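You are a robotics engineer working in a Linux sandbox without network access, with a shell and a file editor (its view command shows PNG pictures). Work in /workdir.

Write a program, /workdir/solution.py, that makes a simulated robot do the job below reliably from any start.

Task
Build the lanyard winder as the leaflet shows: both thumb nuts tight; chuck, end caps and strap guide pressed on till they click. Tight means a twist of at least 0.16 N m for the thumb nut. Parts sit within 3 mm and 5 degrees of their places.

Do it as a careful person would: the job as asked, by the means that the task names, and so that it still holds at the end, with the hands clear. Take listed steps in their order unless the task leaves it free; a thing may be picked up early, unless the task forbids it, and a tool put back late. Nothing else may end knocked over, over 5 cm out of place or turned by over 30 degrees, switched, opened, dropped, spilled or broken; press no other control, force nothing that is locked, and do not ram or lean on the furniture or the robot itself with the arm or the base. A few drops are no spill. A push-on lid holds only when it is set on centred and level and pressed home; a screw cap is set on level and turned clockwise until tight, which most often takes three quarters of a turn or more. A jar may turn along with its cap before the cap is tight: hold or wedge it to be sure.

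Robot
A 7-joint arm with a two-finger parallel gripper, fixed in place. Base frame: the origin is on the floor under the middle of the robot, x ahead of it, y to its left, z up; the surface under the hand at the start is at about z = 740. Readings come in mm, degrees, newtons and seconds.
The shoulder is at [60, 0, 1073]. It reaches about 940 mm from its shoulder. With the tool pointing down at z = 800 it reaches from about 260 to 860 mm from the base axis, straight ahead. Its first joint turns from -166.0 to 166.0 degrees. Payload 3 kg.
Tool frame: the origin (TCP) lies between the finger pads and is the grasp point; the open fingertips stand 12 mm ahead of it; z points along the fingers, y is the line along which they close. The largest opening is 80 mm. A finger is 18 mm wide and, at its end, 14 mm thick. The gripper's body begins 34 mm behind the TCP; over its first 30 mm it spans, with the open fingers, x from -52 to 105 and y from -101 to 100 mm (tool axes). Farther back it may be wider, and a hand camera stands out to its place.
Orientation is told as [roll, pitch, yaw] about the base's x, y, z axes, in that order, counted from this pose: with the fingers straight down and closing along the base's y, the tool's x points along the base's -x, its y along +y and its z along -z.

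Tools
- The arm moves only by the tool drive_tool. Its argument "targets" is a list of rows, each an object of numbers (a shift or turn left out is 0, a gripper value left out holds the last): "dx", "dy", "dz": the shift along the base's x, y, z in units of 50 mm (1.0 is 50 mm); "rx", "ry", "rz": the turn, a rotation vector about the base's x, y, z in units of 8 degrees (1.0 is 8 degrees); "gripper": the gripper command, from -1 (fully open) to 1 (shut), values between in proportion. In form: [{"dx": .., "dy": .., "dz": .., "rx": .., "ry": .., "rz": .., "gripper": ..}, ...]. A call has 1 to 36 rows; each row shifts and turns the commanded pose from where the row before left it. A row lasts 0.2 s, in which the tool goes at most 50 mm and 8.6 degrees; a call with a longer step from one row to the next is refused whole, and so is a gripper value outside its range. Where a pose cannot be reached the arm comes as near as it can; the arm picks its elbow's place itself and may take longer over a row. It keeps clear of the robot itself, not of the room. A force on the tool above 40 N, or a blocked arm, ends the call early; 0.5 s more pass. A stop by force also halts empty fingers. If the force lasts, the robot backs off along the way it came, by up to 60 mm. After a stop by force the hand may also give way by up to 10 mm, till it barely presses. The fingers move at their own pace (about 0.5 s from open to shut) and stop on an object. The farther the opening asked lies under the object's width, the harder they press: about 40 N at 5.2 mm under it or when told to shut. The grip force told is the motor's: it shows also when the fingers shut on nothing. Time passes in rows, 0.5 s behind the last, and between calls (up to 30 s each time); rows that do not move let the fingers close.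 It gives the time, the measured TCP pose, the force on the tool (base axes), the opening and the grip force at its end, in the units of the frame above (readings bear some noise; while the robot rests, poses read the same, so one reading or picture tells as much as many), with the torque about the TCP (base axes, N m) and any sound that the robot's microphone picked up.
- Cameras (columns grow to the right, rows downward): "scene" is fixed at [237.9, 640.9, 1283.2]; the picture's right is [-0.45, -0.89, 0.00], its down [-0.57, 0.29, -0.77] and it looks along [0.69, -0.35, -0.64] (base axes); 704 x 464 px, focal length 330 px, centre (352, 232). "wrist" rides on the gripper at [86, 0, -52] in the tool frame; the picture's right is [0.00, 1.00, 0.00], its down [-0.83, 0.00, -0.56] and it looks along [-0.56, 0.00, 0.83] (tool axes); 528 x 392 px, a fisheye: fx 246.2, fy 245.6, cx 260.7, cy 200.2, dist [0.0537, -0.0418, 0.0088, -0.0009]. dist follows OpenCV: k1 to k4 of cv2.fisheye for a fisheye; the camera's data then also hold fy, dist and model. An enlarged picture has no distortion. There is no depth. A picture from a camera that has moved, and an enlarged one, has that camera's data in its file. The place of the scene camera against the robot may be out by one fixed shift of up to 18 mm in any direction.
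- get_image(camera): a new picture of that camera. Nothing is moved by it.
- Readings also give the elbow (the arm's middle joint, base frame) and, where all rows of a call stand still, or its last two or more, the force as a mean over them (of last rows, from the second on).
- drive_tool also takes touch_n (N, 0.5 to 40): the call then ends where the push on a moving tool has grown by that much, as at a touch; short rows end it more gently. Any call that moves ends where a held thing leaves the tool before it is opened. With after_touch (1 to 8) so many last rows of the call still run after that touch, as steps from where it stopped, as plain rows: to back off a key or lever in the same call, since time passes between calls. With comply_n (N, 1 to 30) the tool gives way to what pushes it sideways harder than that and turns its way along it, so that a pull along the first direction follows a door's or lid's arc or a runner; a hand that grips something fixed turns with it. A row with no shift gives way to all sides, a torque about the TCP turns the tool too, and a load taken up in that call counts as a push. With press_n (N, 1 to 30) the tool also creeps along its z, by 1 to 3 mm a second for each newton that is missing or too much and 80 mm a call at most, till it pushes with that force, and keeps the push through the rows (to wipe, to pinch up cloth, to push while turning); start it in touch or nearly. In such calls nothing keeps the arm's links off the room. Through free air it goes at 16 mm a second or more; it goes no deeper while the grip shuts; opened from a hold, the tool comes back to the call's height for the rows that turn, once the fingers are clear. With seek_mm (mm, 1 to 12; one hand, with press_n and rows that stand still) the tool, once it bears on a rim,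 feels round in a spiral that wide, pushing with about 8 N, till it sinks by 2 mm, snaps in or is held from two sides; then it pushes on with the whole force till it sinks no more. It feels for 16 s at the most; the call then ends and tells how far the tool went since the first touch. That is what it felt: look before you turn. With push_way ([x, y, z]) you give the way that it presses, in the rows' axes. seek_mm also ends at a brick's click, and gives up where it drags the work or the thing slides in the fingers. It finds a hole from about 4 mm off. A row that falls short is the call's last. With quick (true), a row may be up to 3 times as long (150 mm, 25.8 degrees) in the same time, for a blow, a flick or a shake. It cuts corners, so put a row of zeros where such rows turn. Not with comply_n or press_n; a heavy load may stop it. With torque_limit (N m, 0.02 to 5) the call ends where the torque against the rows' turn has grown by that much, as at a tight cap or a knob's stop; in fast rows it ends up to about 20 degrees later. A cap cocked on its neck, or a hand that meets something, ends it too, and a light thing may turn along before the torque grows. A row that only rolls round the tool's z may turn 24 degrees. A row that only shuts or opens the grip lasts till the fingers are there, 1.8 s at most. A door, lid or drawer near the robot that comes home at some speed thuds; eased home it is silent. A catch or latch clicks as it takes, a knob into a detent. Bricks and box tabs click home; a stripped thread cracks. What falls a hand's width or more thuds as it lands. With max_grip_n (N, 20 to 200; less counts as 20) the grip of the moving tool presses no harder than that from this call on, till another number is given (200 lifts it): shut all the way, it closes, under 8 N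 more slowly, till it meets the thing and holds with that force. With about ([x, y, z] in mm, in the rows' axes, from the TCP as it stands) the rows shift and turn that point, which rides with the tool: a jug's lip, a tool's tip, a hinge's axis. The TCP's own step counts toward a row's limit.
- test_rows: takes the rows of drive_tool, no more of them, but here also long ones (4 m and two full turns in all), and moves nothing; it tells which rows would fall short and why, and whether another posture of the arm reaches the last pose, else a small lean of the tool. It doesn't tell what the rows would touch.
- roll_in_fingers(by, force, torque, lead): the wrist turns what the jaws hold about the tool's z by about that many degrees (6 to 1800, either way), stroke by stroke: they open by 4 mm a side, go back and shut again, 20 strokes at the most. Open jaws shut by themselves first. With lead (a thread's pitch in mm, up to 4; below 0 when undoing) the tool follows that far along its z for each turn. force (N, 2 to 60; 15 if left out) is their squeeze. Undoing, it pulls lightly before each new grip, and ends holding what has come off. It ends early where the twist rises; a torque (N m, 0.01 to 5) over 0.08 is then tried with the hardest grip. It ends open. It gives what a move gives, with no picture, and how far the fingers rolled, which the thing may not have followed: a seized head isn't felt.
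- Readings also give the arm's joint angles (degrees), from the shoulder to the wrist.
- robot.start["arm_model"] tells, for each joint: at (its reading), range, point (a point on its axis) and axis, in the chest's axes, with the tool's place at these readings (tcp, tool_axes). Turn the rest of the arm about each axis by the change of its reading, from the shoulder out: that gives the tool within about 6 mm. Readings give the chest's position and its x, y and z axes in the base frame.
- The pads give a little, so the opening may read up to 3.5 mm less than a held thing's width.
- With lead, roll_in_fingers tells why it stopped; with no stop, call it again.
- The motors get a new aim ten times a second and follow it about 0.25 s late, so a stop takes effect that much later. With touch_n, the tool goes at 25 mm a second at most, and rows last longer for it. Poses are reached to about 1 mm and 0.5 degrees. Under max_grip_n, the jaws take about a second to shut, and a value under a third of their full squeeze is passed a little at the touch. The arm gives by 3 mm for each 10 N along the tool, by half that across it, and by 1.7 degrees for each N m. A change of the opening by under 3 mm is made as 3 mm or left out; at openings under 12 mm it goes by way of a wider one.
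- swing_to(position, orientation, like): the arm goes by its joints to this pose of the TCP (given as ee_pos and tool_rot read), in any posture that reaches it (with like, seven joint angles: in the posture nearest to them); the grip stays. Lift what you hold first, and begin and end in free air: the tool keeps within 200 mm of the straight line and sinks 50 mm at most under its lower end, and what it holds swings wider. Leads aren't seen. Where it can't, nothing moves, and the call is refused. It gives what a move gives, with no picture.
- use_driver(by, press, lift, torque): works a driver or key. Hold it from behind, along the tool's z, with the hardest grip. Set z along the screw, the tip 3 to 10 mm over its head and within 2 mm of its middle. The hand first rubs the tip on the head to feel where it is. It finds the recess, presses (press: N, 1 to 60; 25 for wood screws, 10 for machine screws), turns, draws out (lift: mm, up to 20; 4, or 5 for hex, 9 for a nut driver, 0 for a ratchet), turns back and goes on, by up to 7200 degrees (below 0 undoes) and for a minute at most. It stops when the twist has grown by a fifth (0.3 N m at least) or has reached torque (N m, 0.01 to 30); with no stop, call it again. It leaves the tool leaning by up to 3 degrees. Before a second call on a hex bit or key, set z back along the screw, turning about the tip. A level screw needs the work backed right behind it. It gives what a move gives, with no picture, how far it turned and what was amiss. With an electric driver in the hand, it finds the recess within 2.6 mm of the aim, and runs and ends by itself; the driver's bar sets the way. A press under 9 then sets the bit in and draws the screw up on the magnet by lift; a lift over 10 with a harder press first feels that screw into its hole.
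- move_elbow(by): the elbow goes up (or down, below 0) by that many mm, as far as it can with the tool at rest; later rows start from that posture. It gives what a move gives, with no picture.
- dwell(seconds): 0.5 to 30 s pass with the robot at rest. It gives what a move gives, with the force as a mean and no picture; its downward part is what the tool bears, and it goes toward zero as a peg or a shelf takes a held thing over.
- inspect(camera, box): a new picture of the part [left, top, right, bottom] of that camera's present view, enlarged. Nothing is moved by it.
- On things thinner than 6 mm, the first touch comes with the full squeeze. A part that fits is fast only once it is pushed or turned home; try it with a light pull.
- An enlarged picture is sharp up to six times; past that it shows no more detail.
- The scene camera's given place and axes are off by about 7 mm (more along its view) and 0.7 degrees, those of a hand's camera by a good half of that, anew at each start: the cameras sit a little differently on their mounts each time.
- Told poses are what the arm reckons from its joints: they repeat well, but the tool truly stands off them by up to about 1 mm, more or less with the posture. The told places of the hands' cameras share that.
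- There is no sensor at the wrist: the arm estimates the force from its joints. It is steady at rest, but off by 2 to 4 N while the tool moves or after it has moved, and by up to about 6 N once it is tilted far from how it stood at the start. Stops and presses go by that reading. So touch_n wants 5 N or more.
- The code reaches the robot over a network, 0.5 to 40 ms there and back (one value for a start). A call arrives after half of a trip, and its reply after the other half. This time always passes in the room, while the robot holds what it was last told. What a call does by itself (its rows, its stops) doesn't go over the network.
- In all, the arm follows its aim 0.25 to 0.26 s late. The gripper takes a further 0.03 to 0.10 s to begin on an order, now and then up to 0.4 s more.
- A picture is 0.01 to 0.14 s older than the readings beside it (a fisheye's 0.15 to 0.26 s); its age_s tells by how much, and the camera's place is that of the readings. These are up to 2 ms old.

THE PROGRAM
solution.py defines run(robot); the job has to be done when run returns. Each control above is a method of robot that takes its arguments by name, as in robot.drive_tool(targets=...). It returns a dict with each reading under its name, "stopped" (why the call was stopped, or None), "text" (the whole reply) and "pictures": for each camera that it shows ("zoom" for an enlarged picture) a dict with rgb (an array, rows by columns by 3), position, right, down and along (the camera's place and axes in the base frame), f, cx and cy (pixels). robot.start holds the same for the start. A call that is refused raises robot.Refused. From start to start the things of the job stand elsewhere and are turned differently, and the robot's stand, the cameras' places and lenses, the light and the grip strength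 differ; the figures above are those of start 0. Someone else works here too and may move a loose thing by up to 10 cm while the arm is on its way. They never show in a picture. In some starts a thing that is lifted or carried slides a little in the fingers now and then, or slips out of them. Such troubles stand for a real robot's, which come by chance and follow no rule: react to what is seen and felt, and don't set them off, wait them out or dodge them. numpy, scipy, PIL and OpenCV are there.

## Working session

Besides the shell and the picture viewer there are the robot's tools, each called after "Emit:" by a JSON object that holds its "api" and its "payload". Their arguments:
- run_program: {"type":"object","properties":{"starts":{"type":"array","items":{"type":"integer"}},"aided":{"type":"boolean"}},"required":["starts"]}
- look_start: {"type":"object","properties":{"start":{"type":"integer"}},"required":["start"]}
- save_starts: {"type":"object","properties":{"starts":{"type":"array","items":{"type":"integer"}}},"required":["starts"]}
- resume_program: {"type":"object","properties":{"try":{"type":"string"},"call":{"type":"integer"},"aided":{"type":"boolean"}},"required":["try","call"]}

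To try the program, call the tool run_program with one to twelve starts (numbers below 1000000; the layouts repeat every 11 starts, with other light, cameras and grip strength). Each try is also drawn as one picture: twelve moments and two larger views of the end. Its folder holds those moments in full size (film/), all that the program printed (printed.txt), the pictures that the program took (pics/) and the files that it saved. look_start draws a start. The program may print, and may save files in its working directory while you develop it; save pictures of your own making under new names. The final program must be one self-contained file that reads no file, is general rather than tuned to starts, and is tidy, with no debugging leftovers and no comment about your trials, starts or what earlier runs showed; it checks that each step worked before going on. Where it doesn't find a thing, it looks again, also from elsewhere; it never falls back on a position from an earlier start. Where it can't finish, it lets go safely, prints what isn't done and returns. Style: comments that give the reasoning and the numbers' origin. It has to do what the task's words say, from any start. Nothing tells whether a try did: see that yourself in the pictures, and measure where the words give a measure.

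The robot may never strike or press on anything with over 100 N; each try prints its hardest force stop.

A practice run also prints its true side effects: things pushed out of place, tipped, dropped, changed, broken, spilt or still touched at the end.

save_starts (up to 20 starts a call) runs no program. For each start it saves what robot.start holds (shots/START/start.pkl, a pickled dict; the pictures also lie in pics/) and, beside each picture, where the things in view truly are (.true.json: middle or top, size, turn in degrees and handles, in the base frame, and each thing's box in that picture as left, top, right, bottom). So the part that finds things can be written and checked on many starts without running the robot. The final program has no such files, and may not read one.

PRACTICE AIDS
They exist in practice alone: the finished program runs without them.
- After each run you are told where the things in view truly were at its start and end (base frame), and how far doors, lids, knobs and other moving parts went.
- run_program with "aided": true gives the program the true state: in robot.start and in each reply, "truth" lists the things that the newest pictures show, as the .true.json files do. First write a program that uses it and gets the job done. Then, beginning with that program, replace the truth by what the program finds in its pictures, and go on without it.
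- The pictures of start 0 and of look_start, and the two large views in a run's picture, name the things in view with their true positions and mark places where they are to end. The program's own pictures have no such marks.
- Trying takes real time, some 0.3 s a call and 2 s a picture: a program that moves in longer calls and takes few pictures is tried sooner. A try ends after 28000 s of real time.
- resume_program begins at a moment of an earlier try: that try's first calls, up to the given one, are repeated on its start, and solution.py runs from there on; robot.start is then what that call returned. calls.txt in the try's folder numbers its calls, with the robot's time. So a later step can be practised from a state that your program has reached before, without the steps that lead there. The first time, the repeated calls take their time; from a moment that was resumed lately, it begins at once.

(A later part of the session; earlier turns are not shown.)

```bash
cd /workdir && cat src/50_finding.py src/60_arm.py
```

```text
# ---------------------------------------------------------------- finding things


def from_above(view, image, frame, xs, ys, z):
    """An image as it would look from straight above if all it shows lay at height z in `frame`."""
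    x, y = np.meshgrid(xs, ys)
    pixels = view.project(apply(frame, np.dstack([x, y, np.full_like(x, z)]))).astype(np.float32) - 0.5
    return cv2.remap(image, pixels[..., 0], pixels[..., 1], cv2.INTER_LINEAR), view.inside(pixels)


def find_plate(view, table):
    """The plate's rough pose, as the green oblong of its size, and the share of it that is green."""
    xs, ys = np.arange(-200.0, 1100, 4), np.arange(-1000.0, 1000, 4)
    rgb, seen = from_above(view, view.rgb, np.eye(4), xs, ys, table + PLATE_TOP)
    rgb = rgb.astype(np.float32) + 8
    green = np.log(rgb[..., 1] / rgb[..., 0])
    # Its green-to-red ratio is some 0.4 over the table's in the shade, and half that under a sheen.
    green = np.clip((green - np.median(green[seen & (rgb.sum(2) > 150)]) - 0.08) / 0.14, 0, 1)
    green *= seen & (rgb[..., 1] > 0.9 * rgb[..., 2])
    grid = np.dstack(np.meshgrid(np.arange(-224.0, 225, 4), np.arange(-224.0, 225, 4)))
    best = (-1.0,)
    for yaw in range(0, 180, 2):
        outside = (abs(grid @ turn(z=yaw)[:2, :2]) - PLATE_HALF).max(-1)
        body, border = outside < 0, (outside >= 0) & (outside < 25)
        match = cv2.filter2D(np.float32(green), -1, np.float32(body / body.sum() - border / border.sum()),
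                             borderType=cv2.BORDER_CONSTANT)
        row, column = np.unravel_index(match.argmax(), match.shape)
        best = max(best, (match[row, column], xs[column], ys[row], yaw))
    return shift(best[1], best[2], table) @ turn(z=best[3]), best[0]


def fit_plate(view, solids, rough):
    """The plate's pose, with its ends the right way round, from a picture of all of it; and its agreement."""
    trials = [search_pose(view, solids, rough @ turn(z=yaw), [(24, 3), (24, 3), None, None, None, (6, 1)]) for yaw in (0, 180)]
    return max((fit_pose([view], solids, trial[0], (10, 10, 6, 0, 0, 2)) for trial in trials), key=lambda fit: fit[1])


def calibrate(views, plate):
    """The camera's true mount and the plate's pose, from views of the plate from several sides."""
    def mount_at(x):
        return TOLD_MOUNT @ shift(*x[:3]) @ turn(*x[3:6])

    def outlines_at(x):
        for view in views:
            view.camera = view.tool @ mount_at(x)
        return [Outline(view, PLATE, nudged(plate, x[6:])) for view in views]

    # The camera is said to be off by some 4 mm, more along its view, and half a degree.
    x = fit_edges(outlines_at, lambda x: [inverse(view.tool @ mount_at(x)) @ nudged(plate, x[6:]) for view in views],
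                  (4, 4, 7, 0.5, 0.5, 0.5, 5, 5, 3, 0.03, 0.03, 1), (14, 12, 9, 6, 4, 3, 2.5, 2.5))
    plate = nudged(plate, x[6:])
    return mount_at(x), plate, np.mean([outline.agreement([plate])[0] for outline in outlines_at(x)])


def silhouette(view, clouds):
    """The pixels that these clouds of points span, each cloud taken as convex."""
    mask = np.zeros(view.rgb.shape[:2], np.uint8)
    for cloud in clouds:
        local = apply(inverse(view.camera), cloud)
        local = local[local[:, 2] > 8]
        if len(local) > 2:
            cv2.fillConvexPoly(mask, cv2.convexHull(view.pixels(local).astype(np.int32)), 1)
    return mask > 0


def grown(mask, pixels):
    return cv2.dilate(mask.astype(np.uint8), np.ones((2 * pixels + 1,) * 2)) > 0


class Sighting:
    """The colours in an enlarged picture, and the loose parts that they point to."""

    def __init__(self, view, scene, held=None):
        self.view, self.scene, self.colours = view, scene, {}
        self.held = [(held.kind.solids, view.tool @ held.pose)] if held else []
        columns, rows = np.meshgrid(*(np.arange(n) + 0.5 for n in view.rgb.shape[1::-1]))
        rays = np.dstack([(np.dstack([columns, rows]) - view.centre) / view.focal, np.ones_like(rows)])
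        rays = rays @ view.camera[:3, :3].T
        self.ground = view.camera[:3, 3] + rays * ((scene.table - view.camera[2, 3])
                                                   / np.minimum(rays[..., 2], -1e-3))[..., None]
        shapes = [(finger_solids(view.opening), view.tool), (PLATE[1:], scene.plate), *self.held]
        shapes += [(part.kind.solids, part.pose) for part in scene.mounted]
        hidden = silhouette(view, [apply(pose, solid.hull()) for solids, pose in shapes for solid in solids]
                            + [apply(scene.leaflet, LEAFLET_CLOUD)])
        # The table is some 800 mm deep, with the plate in its middle.
        self.open = (~grown(hidden, 2) & (scene.within_ends(self.ground) > 5)
                     & (abs(apply(inverse(scene.plate), self.ground)[..., 1]) < 400))
        self.bare = self.open & (scene.off_plate(self.ground) > 16)
        # Ratios of red and blue to green, taken against the table's, withstand shadows and colour casts.
        logs = np.log(cv2.GaussianBlur(view.rgb.astype(np.float32), (0, 0), 1.2) + 8)
        self.light, self.tints = logs.mean(2), logs[..., ::2] - logs[..., 1:2]
        if scene.tint is None or self.bare.mean() > 0.4:
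            scene.tint = np.median(self.tints[self.bare], 0)
        self.tints = self.tints - scene.tint

    def coloured(self, kind):
        """The pixels whose colour lies near the stretch from this kind's palest to its deepest."""
        if kind not in self.colours:
            off, span = self.tints - kind.tint[0], np.subtract(kind.tint[1], kind.tint[0])
            # The plate's green is like the strap guide's palest.
            share = np.clip(off @ span / (span @ span), 0.3 * ~self.bare * (kind is GUIDE), 1)
            self.colours[kind] = np.linalg.norm(off - share[..., None] * span, axis=2) < kind.tint[2]
        return self.colours[kind]

    def covered(self, kind, pose):
        return silhouette(self.view, [apply(pose, hull) for hull in kind.hulls])

    def colour_match(self, kind, pose):
        """How much better the kind's colour fills a part's outline than the ring round it; less if too light or dark."""
        shape = self.covered(kind, pose)
        filled = shape & self.open & self.coloured(kind)
        if filled.sum() < 12 or (shape & self.open).sum() < 0.35 * shape.sum():
            return 0.0
        width = max(2, round(0.15 * math.sqrt(shape.sum())))
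        ring = grown(shape, 3 * width) & ~grown(shape, width) & self.open
        table = self.light[ring & self.bare] if (ring & self.bare).sum() > 50 else self.light[self.bare]
        light = np.percentile(self.light[filled], 80) - np.median(table) if table.size else np.mean(kind.light)
        match = filled.sum() / (shape & self.open).sum() - (ring & self.coloured(kind)).sum() / (ring.sum() + 1)
        return match * max(0.0, 1 - abs(light - np.clip(light, *kind.light)) / 0.3)

    def shows(self, part):
        """Whether the part, if it is still there, must be seen."""
        inside = self.view.inside(self.view.project(apply(part.pose, part.kind.hull)), 6).all()
        return inside and self.open[self.covered(part.kind, part.pose)].mean() > 0.9

    def candidates(self, kind, taken):
        """The middles of the patches that have this kind's colour and about its size."""
        seen = self.ground[self.open]
        xs, ys = (np.arange(seen[:, k].min() - 20, seen[:, k].max() + 20, 1.5) for k in (0, 1))
        patches, _ = from_above(self.view, np.float32(self.coloured(kind) & self.open & ~taken), np.eye(4), xs, ys,
                                self.scene.table + min(kind.height / 2, 12))
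        size = 2 * round(kind.radius / 1.5) + 1
        fill = cv2.GaussianBlur(cv2.blur(patches, (size, size)), (0, 0), 2)
        fill -= cv2.blur(patches, (3 * size, 3 * size))
        peaks = np.argwhere((fill == cv2.dilate(fill, np.ones((size, size)))) & (fill > 0.16))
        peaks = sorted(peaks, key=lambda peak: -fill[tuple(peak)])[:8]
        return [np.array([xs[column], ys[row], 0.0]) for row, column in peaks]

    def identify(self, kind, point):
        """The likeliest way in which a part of this kind rests near a point, by edges and colour; or None."""
        best = None
        for pose, edges, handicap in attitudes(self.view, self.scene, kind, point, 6 + 0.2 * kind.radius, self.held):
            colour = self.colour_match(kind, pose)
            score = edges + 0.5 * colour - handicap
            if edges > 0.35 and colour > 0.05 and score > (best.score if best else 0.75):
                best = Part(kind, pose, score)
            if best and best.score > 1.15:
                break
        return best

    def parts(self):
        """All loose parts in the picture; the larger kinds claim their pixels first."""
        found, taken = [], np.zeros_like(self.open)
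        wanted = self.scene.unmounted()
        for kind in [kind for kind in KINDS if kind in wanted and self.open.any()]:
            points = self.candidates(kind, taken)
            # A glint can rob brass of its colour, so the places where parts were last seen are tried too.
            points += [part.middle for part in self.scene.loose if part.kind is kind and self.shows(part)
                       and all(math.dist(part.middle[:2], point[:2]) > 6 for point in points)]
            for point in points:
                part = self.identify(kind, point)
                if part:
                    found.append(part)
                    if part.score > 1.1 or kind is CRANK:
                        taken |= grown(self.covered(kind, part.pose), 2)
        # Of two finds that share their place, or most of their pixels, only the better is real.
        parts, taken = [], np.zeros_like(self.open)
        for part in sorted(found, key=lambda part: -part.score):
            shape = self.covered(part.kind, part.pose)
            if (part.kind in wanted and taken[shape].mean() < 0.5
                    and all(np.linalg.norm(other.middle - part.middle) > 15 for other in parts)):
                parts.append(part)
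                wanted.remove(part.kind)
                taken |= shape
        return parts


def spin_gear(view, kind, pose, others, anew=True):
    """A gear's pose turned about its axis till the crank's handle (if sought `anew`) and then the teeth fit."""
    others = [(kind.solids[:1], pose), *others]
    if kind is CRANK and anew:
        pose = max((search_pose(view, [HANDLE], pose @ turn(z=yaw), [None] * 5 + [(15, 1)], others, axes=pose, blur=1)
                    for yaw in range(0, 360, 30)), key=lambda trial: trial[1])[0]
    pitch = 360 / kind.teeth.count
    return search_pose(view, [kind.teeth], pose, [None] * 5 + [(pitch / 2, pitch / 40)], others, axes=pose, blur=1)[0]


def locate(view, kind, poses, slack, swing, others):
    """A resting part's pose within `slack` mm and `swing` degrees of one of some poses, and its agreement."""
    solids = kind.solids[:1] if kind.teeth else kind.solids
    pixel = np.linalg.norm(view.camera[:3, 3] - poses[0][:3, 3]) / view.focal[0]
    # Teeth run across the rim and would blot it out in a blurred picture, so gears are searched finely.
    step = max(2 * pixel, slack / (20 if kind.teeth else 7))
    turns = (swing, min(np.degrees(step / kind.radius), swing / 3)) if swing else None
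    trials = [search_pose(view, solids, pose, [(slack, step), (slack, step), None, None, None, turns],
                          others, kind.middle, blur=round(0.6 * step / pixel)) for pose in poses]
    pose = max(trials, key=lambda trial: trial[1])[0]
    pose, edges = fit_pose([view], solids, pose, (3, 3, 0.4, 0, 0, 5 * bool(swing)), others, kind.middle,
                           reaches=np.geomspace(max(1.5 * step / pixel, 4), 2.5, 5))
    return (spin_gear(view, kind, pose, others) if kind.teeth else pose), edges


def attitudes(view, scene, kind, point, slack, others=()):
    """For a part standing, lying and on its head near a point: its best pose, the agreement and a handicap."""
    place = scene.surface_under(point)
    others = [*others] + [(scene.winder, scene.plate)] * bool(scene.off_plate(point) < 120)
    for tilt in kind.tilts:
        if tilt == kind.lying:
            period = 360 / (1 + kind.either_way)
        else:
            period = 0 if kind.teeth else kind.period
        poses = [kind.resting(place, yaw, tilt) for yaw in np.arange(0, period or 1, 30)]
        # An unusual attitude has to fit clearly better; a gear on its head shows few edges to be judged by.
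        usual = kind.lying if kind in (CHUCK, GUIDE) else 0
        handicap = (0.08 + 0.15 * (tilt == 180 and bool(kind.teeth))) * (tilt != usual)
        yield *locate(view, kind, poses, slack, 15 * bool(period), others), handicap


def colour_spots(views, scene, kind, spot):
    """The points in space near a spot where the pictures agree on a patch of this kind's colour and size."""
    xs, ys = (spot[k] + np.arange(-180.0, 181, 3) for k in (0, 1))
    zs, votes = scene.table + np.arange(6.0, 80, 3), 0
    things = [([solid], scene.plate) for solid in PLATE[1:]]
    things += [(part.kind.solids, part.pose) for part in scene.mounted + scene.loose]
    for view in views:
        colour = Sighting(view, scene).coloured(kind)
        patches = colour & ~silhouette(view, [apply(scene.leaflet, LEAFLET_CLOUD)])
        # Known things of a like colour are blotted out.
        for solids, pose in [*things, (finger_solids(view.opening), view.tool)]:
            shape = silhouette(view, [apply(pose, solid.hull()) for solid in solids])
            if (colour & shape).sum() > 0.4 * shape.sum():
                patches &= ~grown(shape, 2)
        size = 2 * round(0.9 * kind.radius * view.focal[0] / np.linalg.norm(view.camera[:3, 3] - spot)) + 1
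        fill = cv2.blur(np.float32(patches), (size, size)) - cv2.blur(np.float32(patches), (3 * size, 3 * size))
        fill = cv2.GaussianBlur(fill, (0, 0), size / 8)
        votes += np.array([from_above(view, fill, np.eye(4), xs, ys, z)[0] for z in zs]) / len(views)
    peaks = np.argwhere((votes == maximum_filter(votes, 9)) & (votes > 0.15))
    return [np.array([xs[i], ys[j], zs[k]]) for k, j, i in sorted(peaks, key=lambda peak: -votes[tuple(peak)])[:5]]


def find_askew(views, scene, kind, spot):
    """A part near a spot in any attitude and at any height, from pictures from several sides; or None."""
    solids = kind.solids[:1] if kind.teeth else kind.solids
    centre, others = solids[0].cloud().mean(0) if kind.teeth else kind.middle, [(scene.winder, scene.plate)]
    pitch, slack = 10 if kind is CRANK else 20, 4 + kind.radius / 4
    turns = [turn(z=yaw) @ turn(y=tilt) @ turn(z=spin) @ shift(*-centre)
             for tilt in range(0, 61 if kind is CRANK else 91 if kind.either_way else 181, pitch)
             for yaw in np.linspace(0, 360, round(360 / pitch * math.sin(math.radians(tilt))) + 1, endpoint=False)
             for spin in (np.arange(0, kind.period, 22.5) if kind in (CHUCK, GUIDE) else [0])]

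    def rough(point, pose):
        """Each picture may shift the part sideways by itself; the shifts are then averaged."""
        trials = [search_pose(view, solids, shift(*point) @ pose, [(slack, slack / 5)] * 2 + [None] * 4,
                              axes=view.camera, blur=round(slack / 5)) for view in views]
        return sum(trial[1] for trial in trials), moved_to(pose, np.mean([trial[0][:3, 3] for trial in trials], 0))

    for point in colour_spots(views, scene, kind, spot):
        guesses = sorted((rough(point, pose) for pose in turns), key=lambda guess: -guess[0])[:8]
        pose, edges = max((fit_pose(views, solids, guess[1], (4, 4, 4, 10, 10, 10), others, centre, reaches=(9, 7, 5, 4, 3, 2.5, 2.5))
                           for guess in guesses), key=lambda fit: fit[1])
        part = Part(kind, spin_gear(views[0], kind, pose, others) if kind.teeth else pose, 1.0, askew=True)
        print('  cand', point, round(edges, 2), part.middle, tilt_of(pose), part.bottom - scene.table)
        if edges > 0.42 and part.bottom > scene.table - 3 and all(
                np.linalg.norm(other.middle - part.middle) > 9 for other in scene.mounted + scene.loose):
            return part
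    return None


def winder_in(view, scene, post, others):
    """The plate's pose as one picture near a post shows it, and its agreement.

    Measuring a part against this pose cancels the arm's and the camera's errors there.
    """
    guess = search_pose(view, scene.winder, scene.plate, [(3.5, 0.5), (3.5, 0.5), None, None, None, None], others, blur=3)[0]
    return fit_pose([view], scene.winder, guess, (1.5, 1.5, 0.7, 0, 0, 0.15), others, (*post, 40), reaches=(8, 6, 4, 3, 2.5))


def seen_on_post(view, scene, step):
    """The pose of the step's part somewhere on its post, its height over its seat, and its agreement."""
    kind = step.kind
    plate = winder_in(view, scene, step.post, [(kind.solids, scene.plate @ shift(*step.post, step.foot))])[0]
    seat, others = plate @ shift(*step.post, step.foot), [(scene.winder, plate)]
    shapes = kind.solids[:1] if kind.teeth else kind.solids
    turns = (kind.period / 2, 3) if kind in (CHUCK, GUIDE) else None
    pose = search_pose(view, shapes, shift(z=step.rise / 2) @ seat, [None, None, (step.rise / 2 + 1, 0.5), None, None, turns],
                       others, blur=3)[0]
    pose, agreement = fit_pose([view], shapes, pose, (0.3, 0.3, 1, 0, 0, 3 * bool(turns)), others)
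    pose = spin_gear(view, kind, pose, others) if kind.teeth else pose
    return pose, pose[2, 3] - seat[2, 3], agreement
# ---------------------------------------------------------------- moving the arm


class Setback(Exception):
    """A try went wrong in a way that a fresh look and another try may mend."""


class Unfinished(Exception):
    """The job cannot be finished."""


class Slipped(Setback):
    """The part has left the fingers."""


def tilt_and_yaw(pose, shoulder):
    """A tool pose as a tilt (a rotation vector) after a yaw, the yaw counted as the last joint has to turn."""
    way = pose[:3, 2]
    tilt = unit(np.cross([0, 0, -1], way)) * math.degrees(math.acos(np.clip(-way[2], -1, 1)))
    expected = heading(pose[:3, 3] - shoulder) - Posture(pose[None], shoulder).last_joint[0]
    return tilt, expected + wrap(heading(-(turn(*-tilt) @ pose)[:3, 0]) - expected)


def glide(start, goal, shoulder, step):
    """Poses from one pose to another, `step` mm apart at most, turning the way that the last joint allows."""
    ends = [np.hstack([pose[:3, 3], *tilt_and_yaw(pose, shoulder)]) for pose in (start, goal)]
    change = ends[1] - ends[0]
    # One degree moves the ends of the hand by 2 mm; a row may turn by 8.6 degrees.
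    spin = np.linalg.norm(change[3:6]) + abs(change[6])
    count = max(1, math.ceil(max(np.linalg.norm(change[:3]) / step, spin / min(step / 2, 8))))
    return [shift(*x[:3]) @ turn(*x[3:6]) @ turn(z=x[6]) @ DOWN for x in np.linspace(*ends, count + 1)[1:]]


def raised(pose, height):
    return shift(z=height) @ pose


class Arm:
    """The robot's controls in terms of poses, with its latest readings."""

    def __init__(self, robot):
        self.robot = robot
        self.shoulder = np.add(robot.start['chest position'], robot.start['arm_model']['point'][0])
        self.mount = TOLD_MOUNT
        self.lens = View(robot.start['pictures']['wrist'], TOLD_MOUNT, 0)
        self.snapped = False
        self.note(robot.start)

    def note(self, reply, aim=None):
        """Takes in the readings. `aim` is the pose that was commanded, unless the call chose its own."""
        self.reply = reply
        self.pose = shift(*reply['ee_pos'])
        self.pose[:3, :3] = Rotation.from_euler('xyz', reply['tool_rot'], degrees=True).as_matrix() @ DOWN[:3, :3]
        self.opening = reply['gripper_width']
        self.snapped |= any(sound in str(reply.get('heard')) for sound in ('snap', 'click'))
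        # Rows count from the commanded pose, which isn't told. The joints stick and slip within 1 mm and half
        # a degree of it, so it is reckoned along and drawn a little toward each reading.
        if aim is None or reply['stopped'] or np.linalg.norm(np.r_[difference(aim, self.pose)] / [2, 2, 2, 1, 1, 1]) > 1.5:
            self.aim = self.pose
        else:
            self.aim = between(aim, self.pose, 0.25)
        return reply

    @property
    def height(self):
        return self.pose[2, 3]

    def drive(self, poses, **options):
        """Goes through some poses, one a row; tells whether it got to the last without a stop."""
        for first in range(0, len(poses), 36):
            batch = poses[first:first + 36]
            steps = [np.r_[difference(*pair)] / [50, 50, 50, 8, 8, 8] for pair in zip([self.aim] + batch, batch)]
            rows = [dict(zip(('dx', 'dy', 'dz', 'rx', 'ry', 'rz'), map(float, step))) for step in steps]
            if self.note(self.robot.drive_tool(targets=rows, **options), None if 'press_n' in options else batch[-1])['stopped']:
                return False
        return True

    def move(self, goal, step, **options):
        return self.drive(glide(self.aim, goal, self.shoulder, step), **options)

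    def feel(self, goal, touch=6.0):
        """Goes on till it touches, at 6 mm a second: stops come late, and at 25 mm a second they reach 80 N."""
        return self.move(goal, 1.2, touch_n=touch)

    def seek(self, force):
        """Feels round for the post under a part that bears on its rim, then pushes the part on with this force."""
        self.note(self.robot.drive_tool(targets=[{}] * 3, press_n=force, seek_mm=5, push_way=[0, 0, -1]))

    def roll_back(self, angle):
        """Turns the hand anticlockwise about its own axis; such rows may turn by 24 degrees."""
        turns = np.linspace(0, angle, math.ceil(abs(angle) / 23) + 1)[1:]
        self.drive([self.aim @ turn(z=-part) for part in turns])

    def grip(self, opening, force=200):
        """Sets the jaws. A stop by force halts them, so the order is then given again."""
        for _ in range(3):
            row = {'gripper': 1 - float(np.clip(opening, 0, 80)) / 40}
            if not self.note(self.robot.drive_tool(targets=[row], max_grip_n=force), self.aim)['stopped']:
                break

    def close(self):
        """Shuts the jaws on a part, softly at first: as they square it, they wedge it against the table."""
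        self.grip(0, 20)
        soft = self.reply['gripper_force']
        self.grip(0)
        # So small a change of the order may be left out; the part is square by now and can be taken anew.
        if self.reply['gripper_force'] < soft + 4:
            self.grip(self.opening + 5)
            self.grip(0)

    def raise_elbow(self):
        """The elbow drifts sideways as the tool turns, while clearances are reckoned with it up."""
        if np.linalg.norm(Posture(self.pose[None], self.shoulder).elbow[0] - self.reply['elbow']) > 45:
            self.note(self.robot.move_elbow(by=200))

    def rest(self):
        """The fisheye's pictures are up to 0.26 s old, so the arm must have stood still that long."""
        self.note(self.robot.dwell(seconds=0.5), self.aim)

    def look(self):
        return View(self.robot.get_image(camera='wrist')['pictures']['wrist'], self.mount, self.opening)

    def enlarge(self, point, radius):
        """An enlarged picture of what lies within `radius` mm of a point."""
        local = apply(inverse(self.pose @ self.mount), point)
        size = np.array(self.lens.rgb.shape[1::-1])
        # Past six times there is no more detail, and the rim of the fisheye doesn't enlarge well.
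        half = np.clip(self.lens.focal[0] * math.atan(radius / np.linalg.norm(local)), 48, 150)
        middle = np.clip(self.lens.pixels(local), np.array([40, 2]) + half, size - [40, 2] - half)
        box = [int(value) for value in np.r_[middle - half, middle + half]]
        return View(self.robot.inspect(camera='wrist', box=box)['pictures']['zoom'], self.mount, self.opening)
```

```bash
cd /workdir && cat src/70_plans.py
```

```text
# ---------------------------------------------------------------- planning

# Where an upright part is held, as (the TCP's height over its foot, its width there). The fingertips,
# 12.2 mm ahead, stay just above the table, a gear's disc, the roller's lower flange or the chuck's
# shoulder. Bush and strap guide are held high, so that the palm clears the posts and the end caps.
HOLDS = {BUSH: (16.0, 22), CRANK: (24.0, 25.8), WHITE: (24.0, 25.8), BLUE: (24.0, 25.8), NUT: (17.0, 29.5),
         CHUCK: (34.5, 12.5), ROLLER: (17.5, 22), CAP: (15.0, 16), GUIDE: (30.0, 20)}
# Where a part that is not upright is held, as (a height on its axis, its width there), and how far
# from upright it may be let go: under two thirds of the angle at which it would tip.
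SIDE_HOLDS = {BUSH: (5.5, 22, 20), WHITE: (5, 53, 45), BLUE: (5, 47, 40), NUT: (9, 29.5, 20), CHUCK: (33, 70, 13),
              ROLLER: (14, 22, 10), CAP: (8, 16, 15), GUIDE: (24, 20, 10)}
LEAST_GAP = 2.5
PUSH_FITS = (CHUCK, CAP, GUIDE)
# A thumb nut sinks by 1.5 mm a turn. It is tightened to half as much again as the 0.16 N m asked for,
# which is still under the 0.3 N m at which the pads of a weak grip slip on it.
LEAD, TWIST, STROKE = 1.5, 0.24, 110


class Step:
    """A part to fit: on which post, the height of that post's top, and that of the part's foot once home."""

    def __init__(self, kind, where, post, entry, foot):
        self.kind, self.post, self.entry, self.foot, self.rise = kind, post, entry, foot, entry - foot
        self.name = f'{kind.name} on {where}'


STEPS = (
    [Step(BUSH, f'gear post {k + 1}', GEAR_POSTS[k], entry, 14) for k, entry in enumerate((62, 62, 49))]
    + [Step(kind, f'gear post {k + 1}', GEAR_POSTS[k], entry, 25)
       for k, (kind, entry) in enumerate(((CRANK, 62), (WHITE, 62), (BLUE, 49)))]
    + [Step(NUT, f'gear post {k + 1}', GEAR_POSTS[k], 62, 50.3) for k in (0, 1)]
    + [Step(CHUCK, 'the blue gear', GEAR_POSTS[2], 57, 49)]
    + [Step(ROLLER, f'roller post {k + 1}', post, 110, 72) for k, post in enumerate(ROLLER_POSTS)]
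    + [Step(CAP, f'roller post {k + 1}', post, 110, 101) for k, post in enumerate(ROLLER_POSTS)]
    + [Step(GUIDE, 'the square post', GUIDE_POST, 70, 60)])


class Grasp:
    """A way to take a part: the tool's pose, the part's width there and the opening to come in with.

    If the part is only to be set down elsewhere, `drop` is its pose as it is let go and `rest` its pose
    after that, `lack` degrees further on.
    """

    def __init__(self, tool, width, opening):
        self.tool, self.width, self.opening = tool, width, opening
        self.drop = self.rest = None
        self.cost = self.lack = 0.0


def clear_of(tool, floor, opening):
    """The tool's pose, raised as far as the fingertips need to stay 1.5 mm over a floor."""
    lowest = tool[2, 3] + tool[2, 2] * 12.2 - abs(tool[2, 0]) * 9 - abs(tool[2, 1]) * (opening / 2 + 14.5)
    return raised(tool, max(0.0, floor + 1.5 - lowest))


def boxes_round(kind, pose):
    """Boxes in the tool's frame round a held part, in slices, since it may stand aslant of the fingers."""
    points = apply(pose, kind.cloud)
    slices = [points[abs(points[:, 0] - x) < 11] for x in np.arange(points[:, 0].min() + 8, points[:, 0].max() + 8, 16)]
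    return np.array([np.c_[part.min(0), part.max(0)] for part in slices if len(part)])


def gripped(part, tool):
    """A part's pose in the tool's frame once the jaws have shut and so have squared it."""
    pose = inverse(tool) @ part.pose
    if part.upright or tilt_of(part.pose) > 160:
        return turn(*np.degrees(np.cross(pose[:3, 2], unit(pose[:3, 2] * [1, 0, 1])))) @ pose
    return pose


def hover_over(part, grasp):
    """The pose over a grasp from which the part is looked at: the fingertips are 12 mm above it."""
    return clear_of(grasp.tool, part.top + 12, grasp.opening)


def seat_yaws(scene, step):
    """The turns against the plate in which a part may sit: as the leaflet shows, and gears in mesh."""
    kind = step.kind
    if not kind.period:
        return np.arange(0, 360, 10.0)
    first = 0.0
    if kind in (WHITE, BLUE):
        # The gears stand in a row along x: where the last one has a tooth, this one needs a gap.
        last = next(part for part in reversed(scene.mounted) if part.kind.teeth)
        teeth = heading((inverse(scene.plate) @ last.pose)[:, 0]) * last.kind.teeth.count
        first = 180 + (180 - wrap(teeth)) / kind.teeth.count
    return first + np.arange(round(360 / kind.period)) * kind.period


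def cramp(gap):
    """What a narrow gap counts against a plan; 14 mm are plenty."""
    return 2 * (14 - np.minimum(gap, 14))


def best_seat(scene, step, in_hand, opening):
    """The seat that suits hand and arm best for a part held at `in_hand`, and its cost; None if there is none."""
    seats = np.array([scene.plate @ shift(*step.post, step.foot) @ turn(z=yaw) for yaw in seat_yaws(scene, step)])
    tools = seats @ inverse(in_hand)
    boxes = hand_boxes(opening, HOLDS[step.kind][1])
    boxes[:2, 2, 1] -= 8  # The fingertips are meant to end close over the plate, the gears or a roller.
    gaps = np.minimum(*(scene.clearance(raised(tools, rise), boxes, step.post)
                        for rise in (0, step.rise + 14)))
    costs = np.where(gaps < LEAST_GAP, np.inf, cramp(gaps) + Posture(tools, scene.shoulder).strain)
    return (seats[costs.argmin()] if costs.min() < np.inf else None), costs.min()


def best_turn(scene, step, tool, boxes, sweep=0):
    """The tool's pose turned about the post to where it has most room while it sweeps clockwise; or None."""
    tools = np.array([moved_to(turn(z=-yaw) @ tool, tool[:3, 3]) for yaw in range(0, 360, 10)])
    gaps = scene.clearance(tools, boxes, step.post)
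    costs = np.where(gaps < LEAST_GAP, np.inf, cramp(gaps) + Posture(tools, scene.shoulder).strain)
    costs = np.mean([np.roll(costs, -k) for k in range(sweep // 10 + 1)], 0)
    return tools[costs.argmin()] if costs.min() < np.inf else None


def roomy(scene, part, grasps):
    """Those of a part's grasps that leave room all the way down and haven't failed; the easiest come first."""
    for failed in scene.shunned:
        grasps = [grasp for grasp in grasps if np.linalg.norm(np.r_[difference(grasp.tool, failed)]) > 14]
    handicaps = {grasp: grasp.cost for grasp in grasps}
    for share in (0, 0.5, 1):
        if not grasps:
            return []
        tools = np.array([moved_to(grasp.tool, grasp.tool[:3, 3] * (1 - share) + hover_over(part, grasp)[:3, 3] * share)
                          for grasp in grasps])
        gaps, sizes = np.zeros(len(grasps)), np.array([(grasp.opening, grasp.width) for grasp in grasps])
        for opening, width in np.unique(sizes, axis=0):
            alike = np.all(sizes == (opening, width), 1)
            # The crank's handle counts as an obstacle, so jaws that are to close on it are checked while open.
            gaps[alike] = scene.clearance(tools[alike], hand_boxes(opening, None if part.kind is CRANK else width), part)
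        for grasp, gap, strain in zip(grasps, gaps, Posture(tools, scene.shoulder).strain):
            grasp.cost = max(grasp.cost, handicaps[grasp] + cramp(gap) + strain + 0.3 * (180 - tilt_of(grasp.tool)))
        grasps = [grasp for grasp, gap in zip(grasps, gaps) if gap >= LEAST_GAP]
    return sorted(grasps, key=lambda grasp: grasp.cost)


def grasps_of(part, leans, rolls=(0,), play=14, pitch=10, anyhow=False):
    """The ways to close on a part: leaning and rolled by these angles, with this play between the jaws.

    Round parts are tried every `pitch` degrees. A lying part is taken across and the crank wheel by its hub;
    `anyhow` also allows the one to be taken end on and the other by its handle.
    """
    kind, grasps = part.kind, []
    yaws = np.arange(0, 360, pitch if kind.teeth or not kind.period else kind.period) + heading(part.pose[:, 0])
    height, width = (HOLDS if part.upright else SIDE_HOLDS)[kind][:2]
    if part.upright:
        holds = [((0, 0, height), width, yaws + 90 * (kind is CHUCK))]
        holds += [(HANDLE.at + (0, 0, 41), 12.4, yaws)] * (anyhow and kind is CRANK)
    elif tilt_of(part.pose) > 160:
        holds = [((0, 0, height), width, yaws)]
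    else:
        yaws = heading(part.pose[:, 2]) + np.array([0, 180])
        length = np.ptp(apply(part.pose, kind.hull) @ unit(part.pose[:3, 2] * [1, 1, 0]))
        holds = [((0, 0, height), width, yaws)] + [(kind.middle, length, yaws + 90)] * anyhow
    floor = part.bottom + (10 if part.upright and kind.teeth else 1.2)
    for point, width, yaws in holds:
        # The roller's jaws have to pass its upper flange.
        opening = min(width + play + 5 * (kind is ROLLER), 80)
        for yaw, lean, roll in itertools.product(yaws, leans, rolls):
            # On an upright part the middle of the fingertips stays at the same height for any lean.
            sink = 12.2 * (1 - math.cos(math.radians(lean))) * part.upright
            tool = raised(tool_pose(apply(part.pose, point), yaw, lean), -sink) @ turn(x=roll)
            grasps.append(Grasp(clear_of(tool, floor, opening), width, opening))
    return grasps


def plan_to_fit(scene, part, step):
    """A grasp from above with which the part can go on to its post, or None."""
    best = None
    for grasp in roomy(scene, part, grasps_of(part, (0, -5, 5, -10, 10)))[:40] if part.upright else []:
        if best and (grasp.cost + 4 >= best.cost or not part.kind.period):
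            break
        grasp.cost += best_seat(scene, step, gripped(part, grasp.tool), grasp.opening - 6)[1]
        if grasp.cost < (best.cost if best else np.inf):
            best = grasp
    return best


def rate_places(scene, part, places):
    """The room that a part would have at each place, and a cost that also counts the reach and the way there."""
    points = scene.obstacles(part)[0]
    tall = points[:, 2] > scene.table + 52
    room = np.minimum(cdist(places[:, :2], points[~tall, :2]).min(1), cdist(places[:, :2], points[tall, :2]).min(1) - 60)
    room = np.minimum(room, scene.within_ends(places) - 100) - part.kind.radius
    # From 780 mm on, the hand has to lean outward to get there.
    reach = np.linalg.norm((places - scene.shoulder)[:, :2], axis=1)
    return room, (abs(reach - 560) / 4 + np.maximum(reach - 780, 0) - np.minimum(room, 110)
                  + np.linalg.norm(places - part.middle, axis=1) / 25)


def free_places(scene, part):
    """Places on the table with room for the hand all round, within easy reach; the best come first."""
    places = apply(scene.plate, [(x, y, 0) for x in range(-480, 481, 30) for y in range(-320, 61, 30)])
    room, cost = rate_places(scene, part, places)
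    chosen = []
    for k in np.argsort(cost):
        if room[k] > 20 and len(chosen) < 5 and all(np.linalg.norm(places[k] - other) > 70 for other in chosen):
            chosen.append(places[k])
    return chosen


def grounded(part, spin):
    """The part's pose once it is turned by `spin` and set on a floor at the origin."""
    pose = spin @ shift(*-part.middle) @ part.pose
    return raised(pose, -apply(pose, part.kind.hull)[:, 2].min())


def swung(part, tool, angle):
    """The same for a turn about the jaws' closing line."""
    return grounded(part, turn(*tool[:3, 1] * angle))


def turn_overs(part):
    """Grasps with which the hand can bring a part upright, or from its head on to its side."""
    kind, tilt, grasps = part.kind, tilt_of(part.pose), []
    most = SIDE_HOLDS[kind][2]
    for grasp in grasps_of(part, np.arange(-54, 55, 3)):
        if tilt > 160:
            angles = [180 - kind.lying, kind.lying - 180]
        else:
            angles = [math.copysign(tilt, np.cross(part.pose[:3, 2], [0, 0, 1]) @ grasp.tool[:3, 1])]
        for angle, lack in itertools.product(angles, (0, most / 2, most)):
            drop = swung(part, grasp.tool, angle - math.copysign(lack, angle))
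            release = clear_of(drop @ inverse(part.pose) @ grasp.tool, 0, 0)
            if apply(release, HAND_CORNERS)[..., 2].min() > LEAST_GAP:
                option = Grasp(part.pose @ inverse(drop) @ release, grasp.width, grasp.opening)
                option.drop, option.rest, option.lack = drop, swung(part, grasp.tool, angle), lack
                grasps.append(option)
                break
    return grasps


def plan_to_set_down(scene, part, grasps, goes_on):
    """The first of these grasps with which the part can be set down so that it `goes_on`, or None."""
    places = free_places(scene, part)
    for grasp, place in itertools.product(grasps[:8], places):
        frames = np.array([shift(*place) @ turn(z=yaw) for yaw in range(0, 360, 15)])
        tools = frames @ grasp.drop @ inverse(gripped(part, grasp.tool))
        gaps = np.minimum(*(scene.clearance(raised(tools, rise), hand_boxes(grasp.opening, grasp.width), part)
                            for rise in (0, 60)))
        for k in np.argsort(Posture(tools, scene.shoulder).strain + cramp(gaps))[:12]:
            if gaps[k] >= LEAST_GAP and goes_on(frames[k] @ grasp.rest):
                grasp.drop, grasp.rest = frames[k] @ grasp.drop, frames[k] @ grasp.rest
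                return grasp
    return None


def plan(scene, part, step, depth=2):
    """The next grasp of a part on its way to its post: to fit it, to turn it over, or to bring it nearer."""
    def goes_on(pose):
        before = part.pose
        part.put(pose)
        further = plan(scene, part, step, 0 if part.upright else 1)
        part.put(before)
        return further is not None

    grasp = plan_to_fit(scene, part, step)
    if grasp is None and depth > 0 and not part.upright:
        options = sorted(roomy(scene, part, turn_overs(part)), key=lambda option: option.cost + 0.5 * option.lack)
        grasp = plan_to_set_down(scene, part, options, goes_on)
    # In a tight spot the jaws come in narrower and may be rolled a little; the part then rolls with them.
    for fineness in ({}, {'rolls': (0, -6, 6) if part.upright else (0,), 'play': 9, 'pitch': 6}):
        if grasp is None and depth > 1:
            options = roomy(scene, part, grasps_of(part, np.arange(-45, 46, 5), anyhow=True, **fineness))[:8]
            for option in options:
                option.drop = option.rest = swung(part, option.tool, 0)
            grasp = plan_to_set_down(scene, part, options, goes_on)
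    return grasp


def plan_to_drag(scene, part):
    """For a part that no grasp gets at: a pose with the shut fingertips on its top, and a shift toward room; or None."""
    cloud = apply(part.pose, part.kind.cloud)
    top = part.middle.copy() if part.upright else apply(part.pose, (0, 0, SIDE_HOLDS[part.kind][0]))
    top[2] = cloud[np.linalg.norm((cloud - top)[:, :2], axis=1) < 15, 2].max()
    inward, touches = unit((scene.shoulder - top) * [1, 1, 0]), []
    for nearer, yaw, lean, roll in itertools.product((0, min(part.kind.radius / 3, 10)), range(0, 360, 12),
                                                     range(-48, 49, 12), (0, -12, 12, -24, 24)):
        tool = tool_pose(top + nearer * inward, yaw, lean) @ turn(x=roll)
        # The lowest edge or corner of the fingertips, 18 x 28 mm, is what touches.
        touches.append(Grasp(tool @ shift(*np.sign(tool[2, :2].round(2)) * (9, 14), -12.2), 0, 0))
        touches[-1].cost = 3 * nearer + abs(roll)
    touches = roomy(scene, part, touches)[:40]
    shifts = np.array([turn(z=way)[:3, 0] * length for way in range(0, 360, 15) for length in (35, 70)])
    others = scene.obstacles(part)[0]
    others = others[(others[:, 2] > part.bottom + 2) & (np.linalg.norm(others - top, axis=1) < 170)]
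    others = np.vstack([others, scene.shoulder])

    def gap(step):
        return min(cdist(cloud + step, others).min(), 7)

    for step in shifts[np.argsort(rate_places(scene, part, scene.surface_under(top) + shifts)[1])]:
        way = np.linspace(0, step, 8)[1:]
        if min(map(gap, way)) > gap(0) - 1:
            for touch in touches:
                if scene.clearance([shift(*x) @ touch.tool for x in way], hand_boxes(0), part).min() >= LEAST_GAP:
                    return touch, step
    return None


def route(scene, start, goal, boxes):
    """Legs from one pose to another as (end, row length in mm), as low and direct as leaves room; or None."""
    hub = apply(scene.plate, (0, -60, 0))
    ends = np.minimum(scene.clearance([start, goal], boxes, passing=True), 15)
    ends[ends == -99] = 0
    tried = {}

    def pace(first, last):
        """The row length for a leg, or 0: 15 mm of room are asked for, except over and near an end that has less."""
        key = np.round([first, last], 2).tobytes()
        if key not in tried:
            poses = np.array(glide(first, last, scene.shoulder, 16))
            gaps = scene.clearance(poses, boxes, passing=True)
            away = np.array([np.linalg.norm((poses - end)[:, :2, 3], axis=1) for end in (start, goal)])
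            wanted = np.minimum(15, (np.maximum(0.8 * ends - 1, ends - 2.5)[:, None] + 0.03 * np.maximum(away - 50, 0)).min(0))
            # An awkward posture at the start must not keep the arm from leaving it.
            leaving = (gaps == -99) & (np.linalg.norm((poses - start)[:, :3, 3], axis=1) < 60)
            tried[key] = 0 if np.any((gaps < wanted) & ~leaving) else float(np.clip(4 + 2 * gaps.min(), 12, 45))
        return tried[key]

    def way_out(pose, height, share, climb):
        """Up by `climb` at most, or back along the fingers, then up to `height`, drawn in by a share and righted."""
        first = raised(pose, np.clip(scene.table + height - pose[2, 3], 0, climb)) if climb else pose @ shift(z=-130)
        tilt, yaw = tilt_and_yaw(pose, scene.shoulder)
        point = first[:3, 3] + share * (hub - first[:3, 3])
        point[2] = max(scene.table + height, first[2, 3])
        return [first, shift(*point) @ turn(*tilt * max(0, 1 - 2 * share)) @ turn(z=yaw) @ DOWN]

    exits = [(0, 400), (0.15, 400), (0.5, 400), (0.15, 15), (0.5, 15), (0, 0), (0.5, 0)]
    ways = itertools.product((95, 130, 165, 225, 315), exits, exits)
    for height, out, back in sorted(ways, key=lambda way: way[0] + sum(200 * share - climb / 10 for share, climb in way[1:])):
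        stops = [start]
        for pose in (*way_out(start, height, *out), *way_out(goal, height, *back)[::-1], goal):
            if not np.allclose(pose, stops[-1], atol=0.01):
                stops.append(pose)
        legs = list(zip(stops, stops[1:]))
        # The legs at the ends are shared by many ways, so they are tried first.
        if all(pace(*leg) for leg in legs[:2] + legs[::-1]):
            return [(last, pace(first, last)) for first, last in legs]
    return None


def aimed_at(point, distance, yaw, lean):
    """The tool's pose at which the camera looks at a point from this far."""
    pose = tool_pose((0, 0, 0), yaw, lean)
    return moved_to(pose, point - apply(pose @ TOLD_MOUNT, (0, 0, distance)))


def viewpoints(scene, point, distance, boxes, variant=0):
    """Poses with room to spare from which the camera sees a point past the leaflet; `variant` varies the side."""
    bearing = heading(point - scene.shoulder) + (0, 40, -40)[variant % 3]
    leaflet = apply(scene.leaflet, LEAFLET_CLOUD)
    for farther, lean, yaw in itertools.product((1, 1.3, 1.6), (10, -8, -25), (0, 30, -30, 60, -60)):
        pose = aimed_at(point, farther * distance, bearing + yaw, lean)
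        eye = (pose @ TOLD_MOUNT)[:3, 3]
        if scene.clearance([pose], boxes)[0] > 20 and cdist(np.linspace(point, eye, 20)[2:], leaflet).min() > 22:
            yield pose
```

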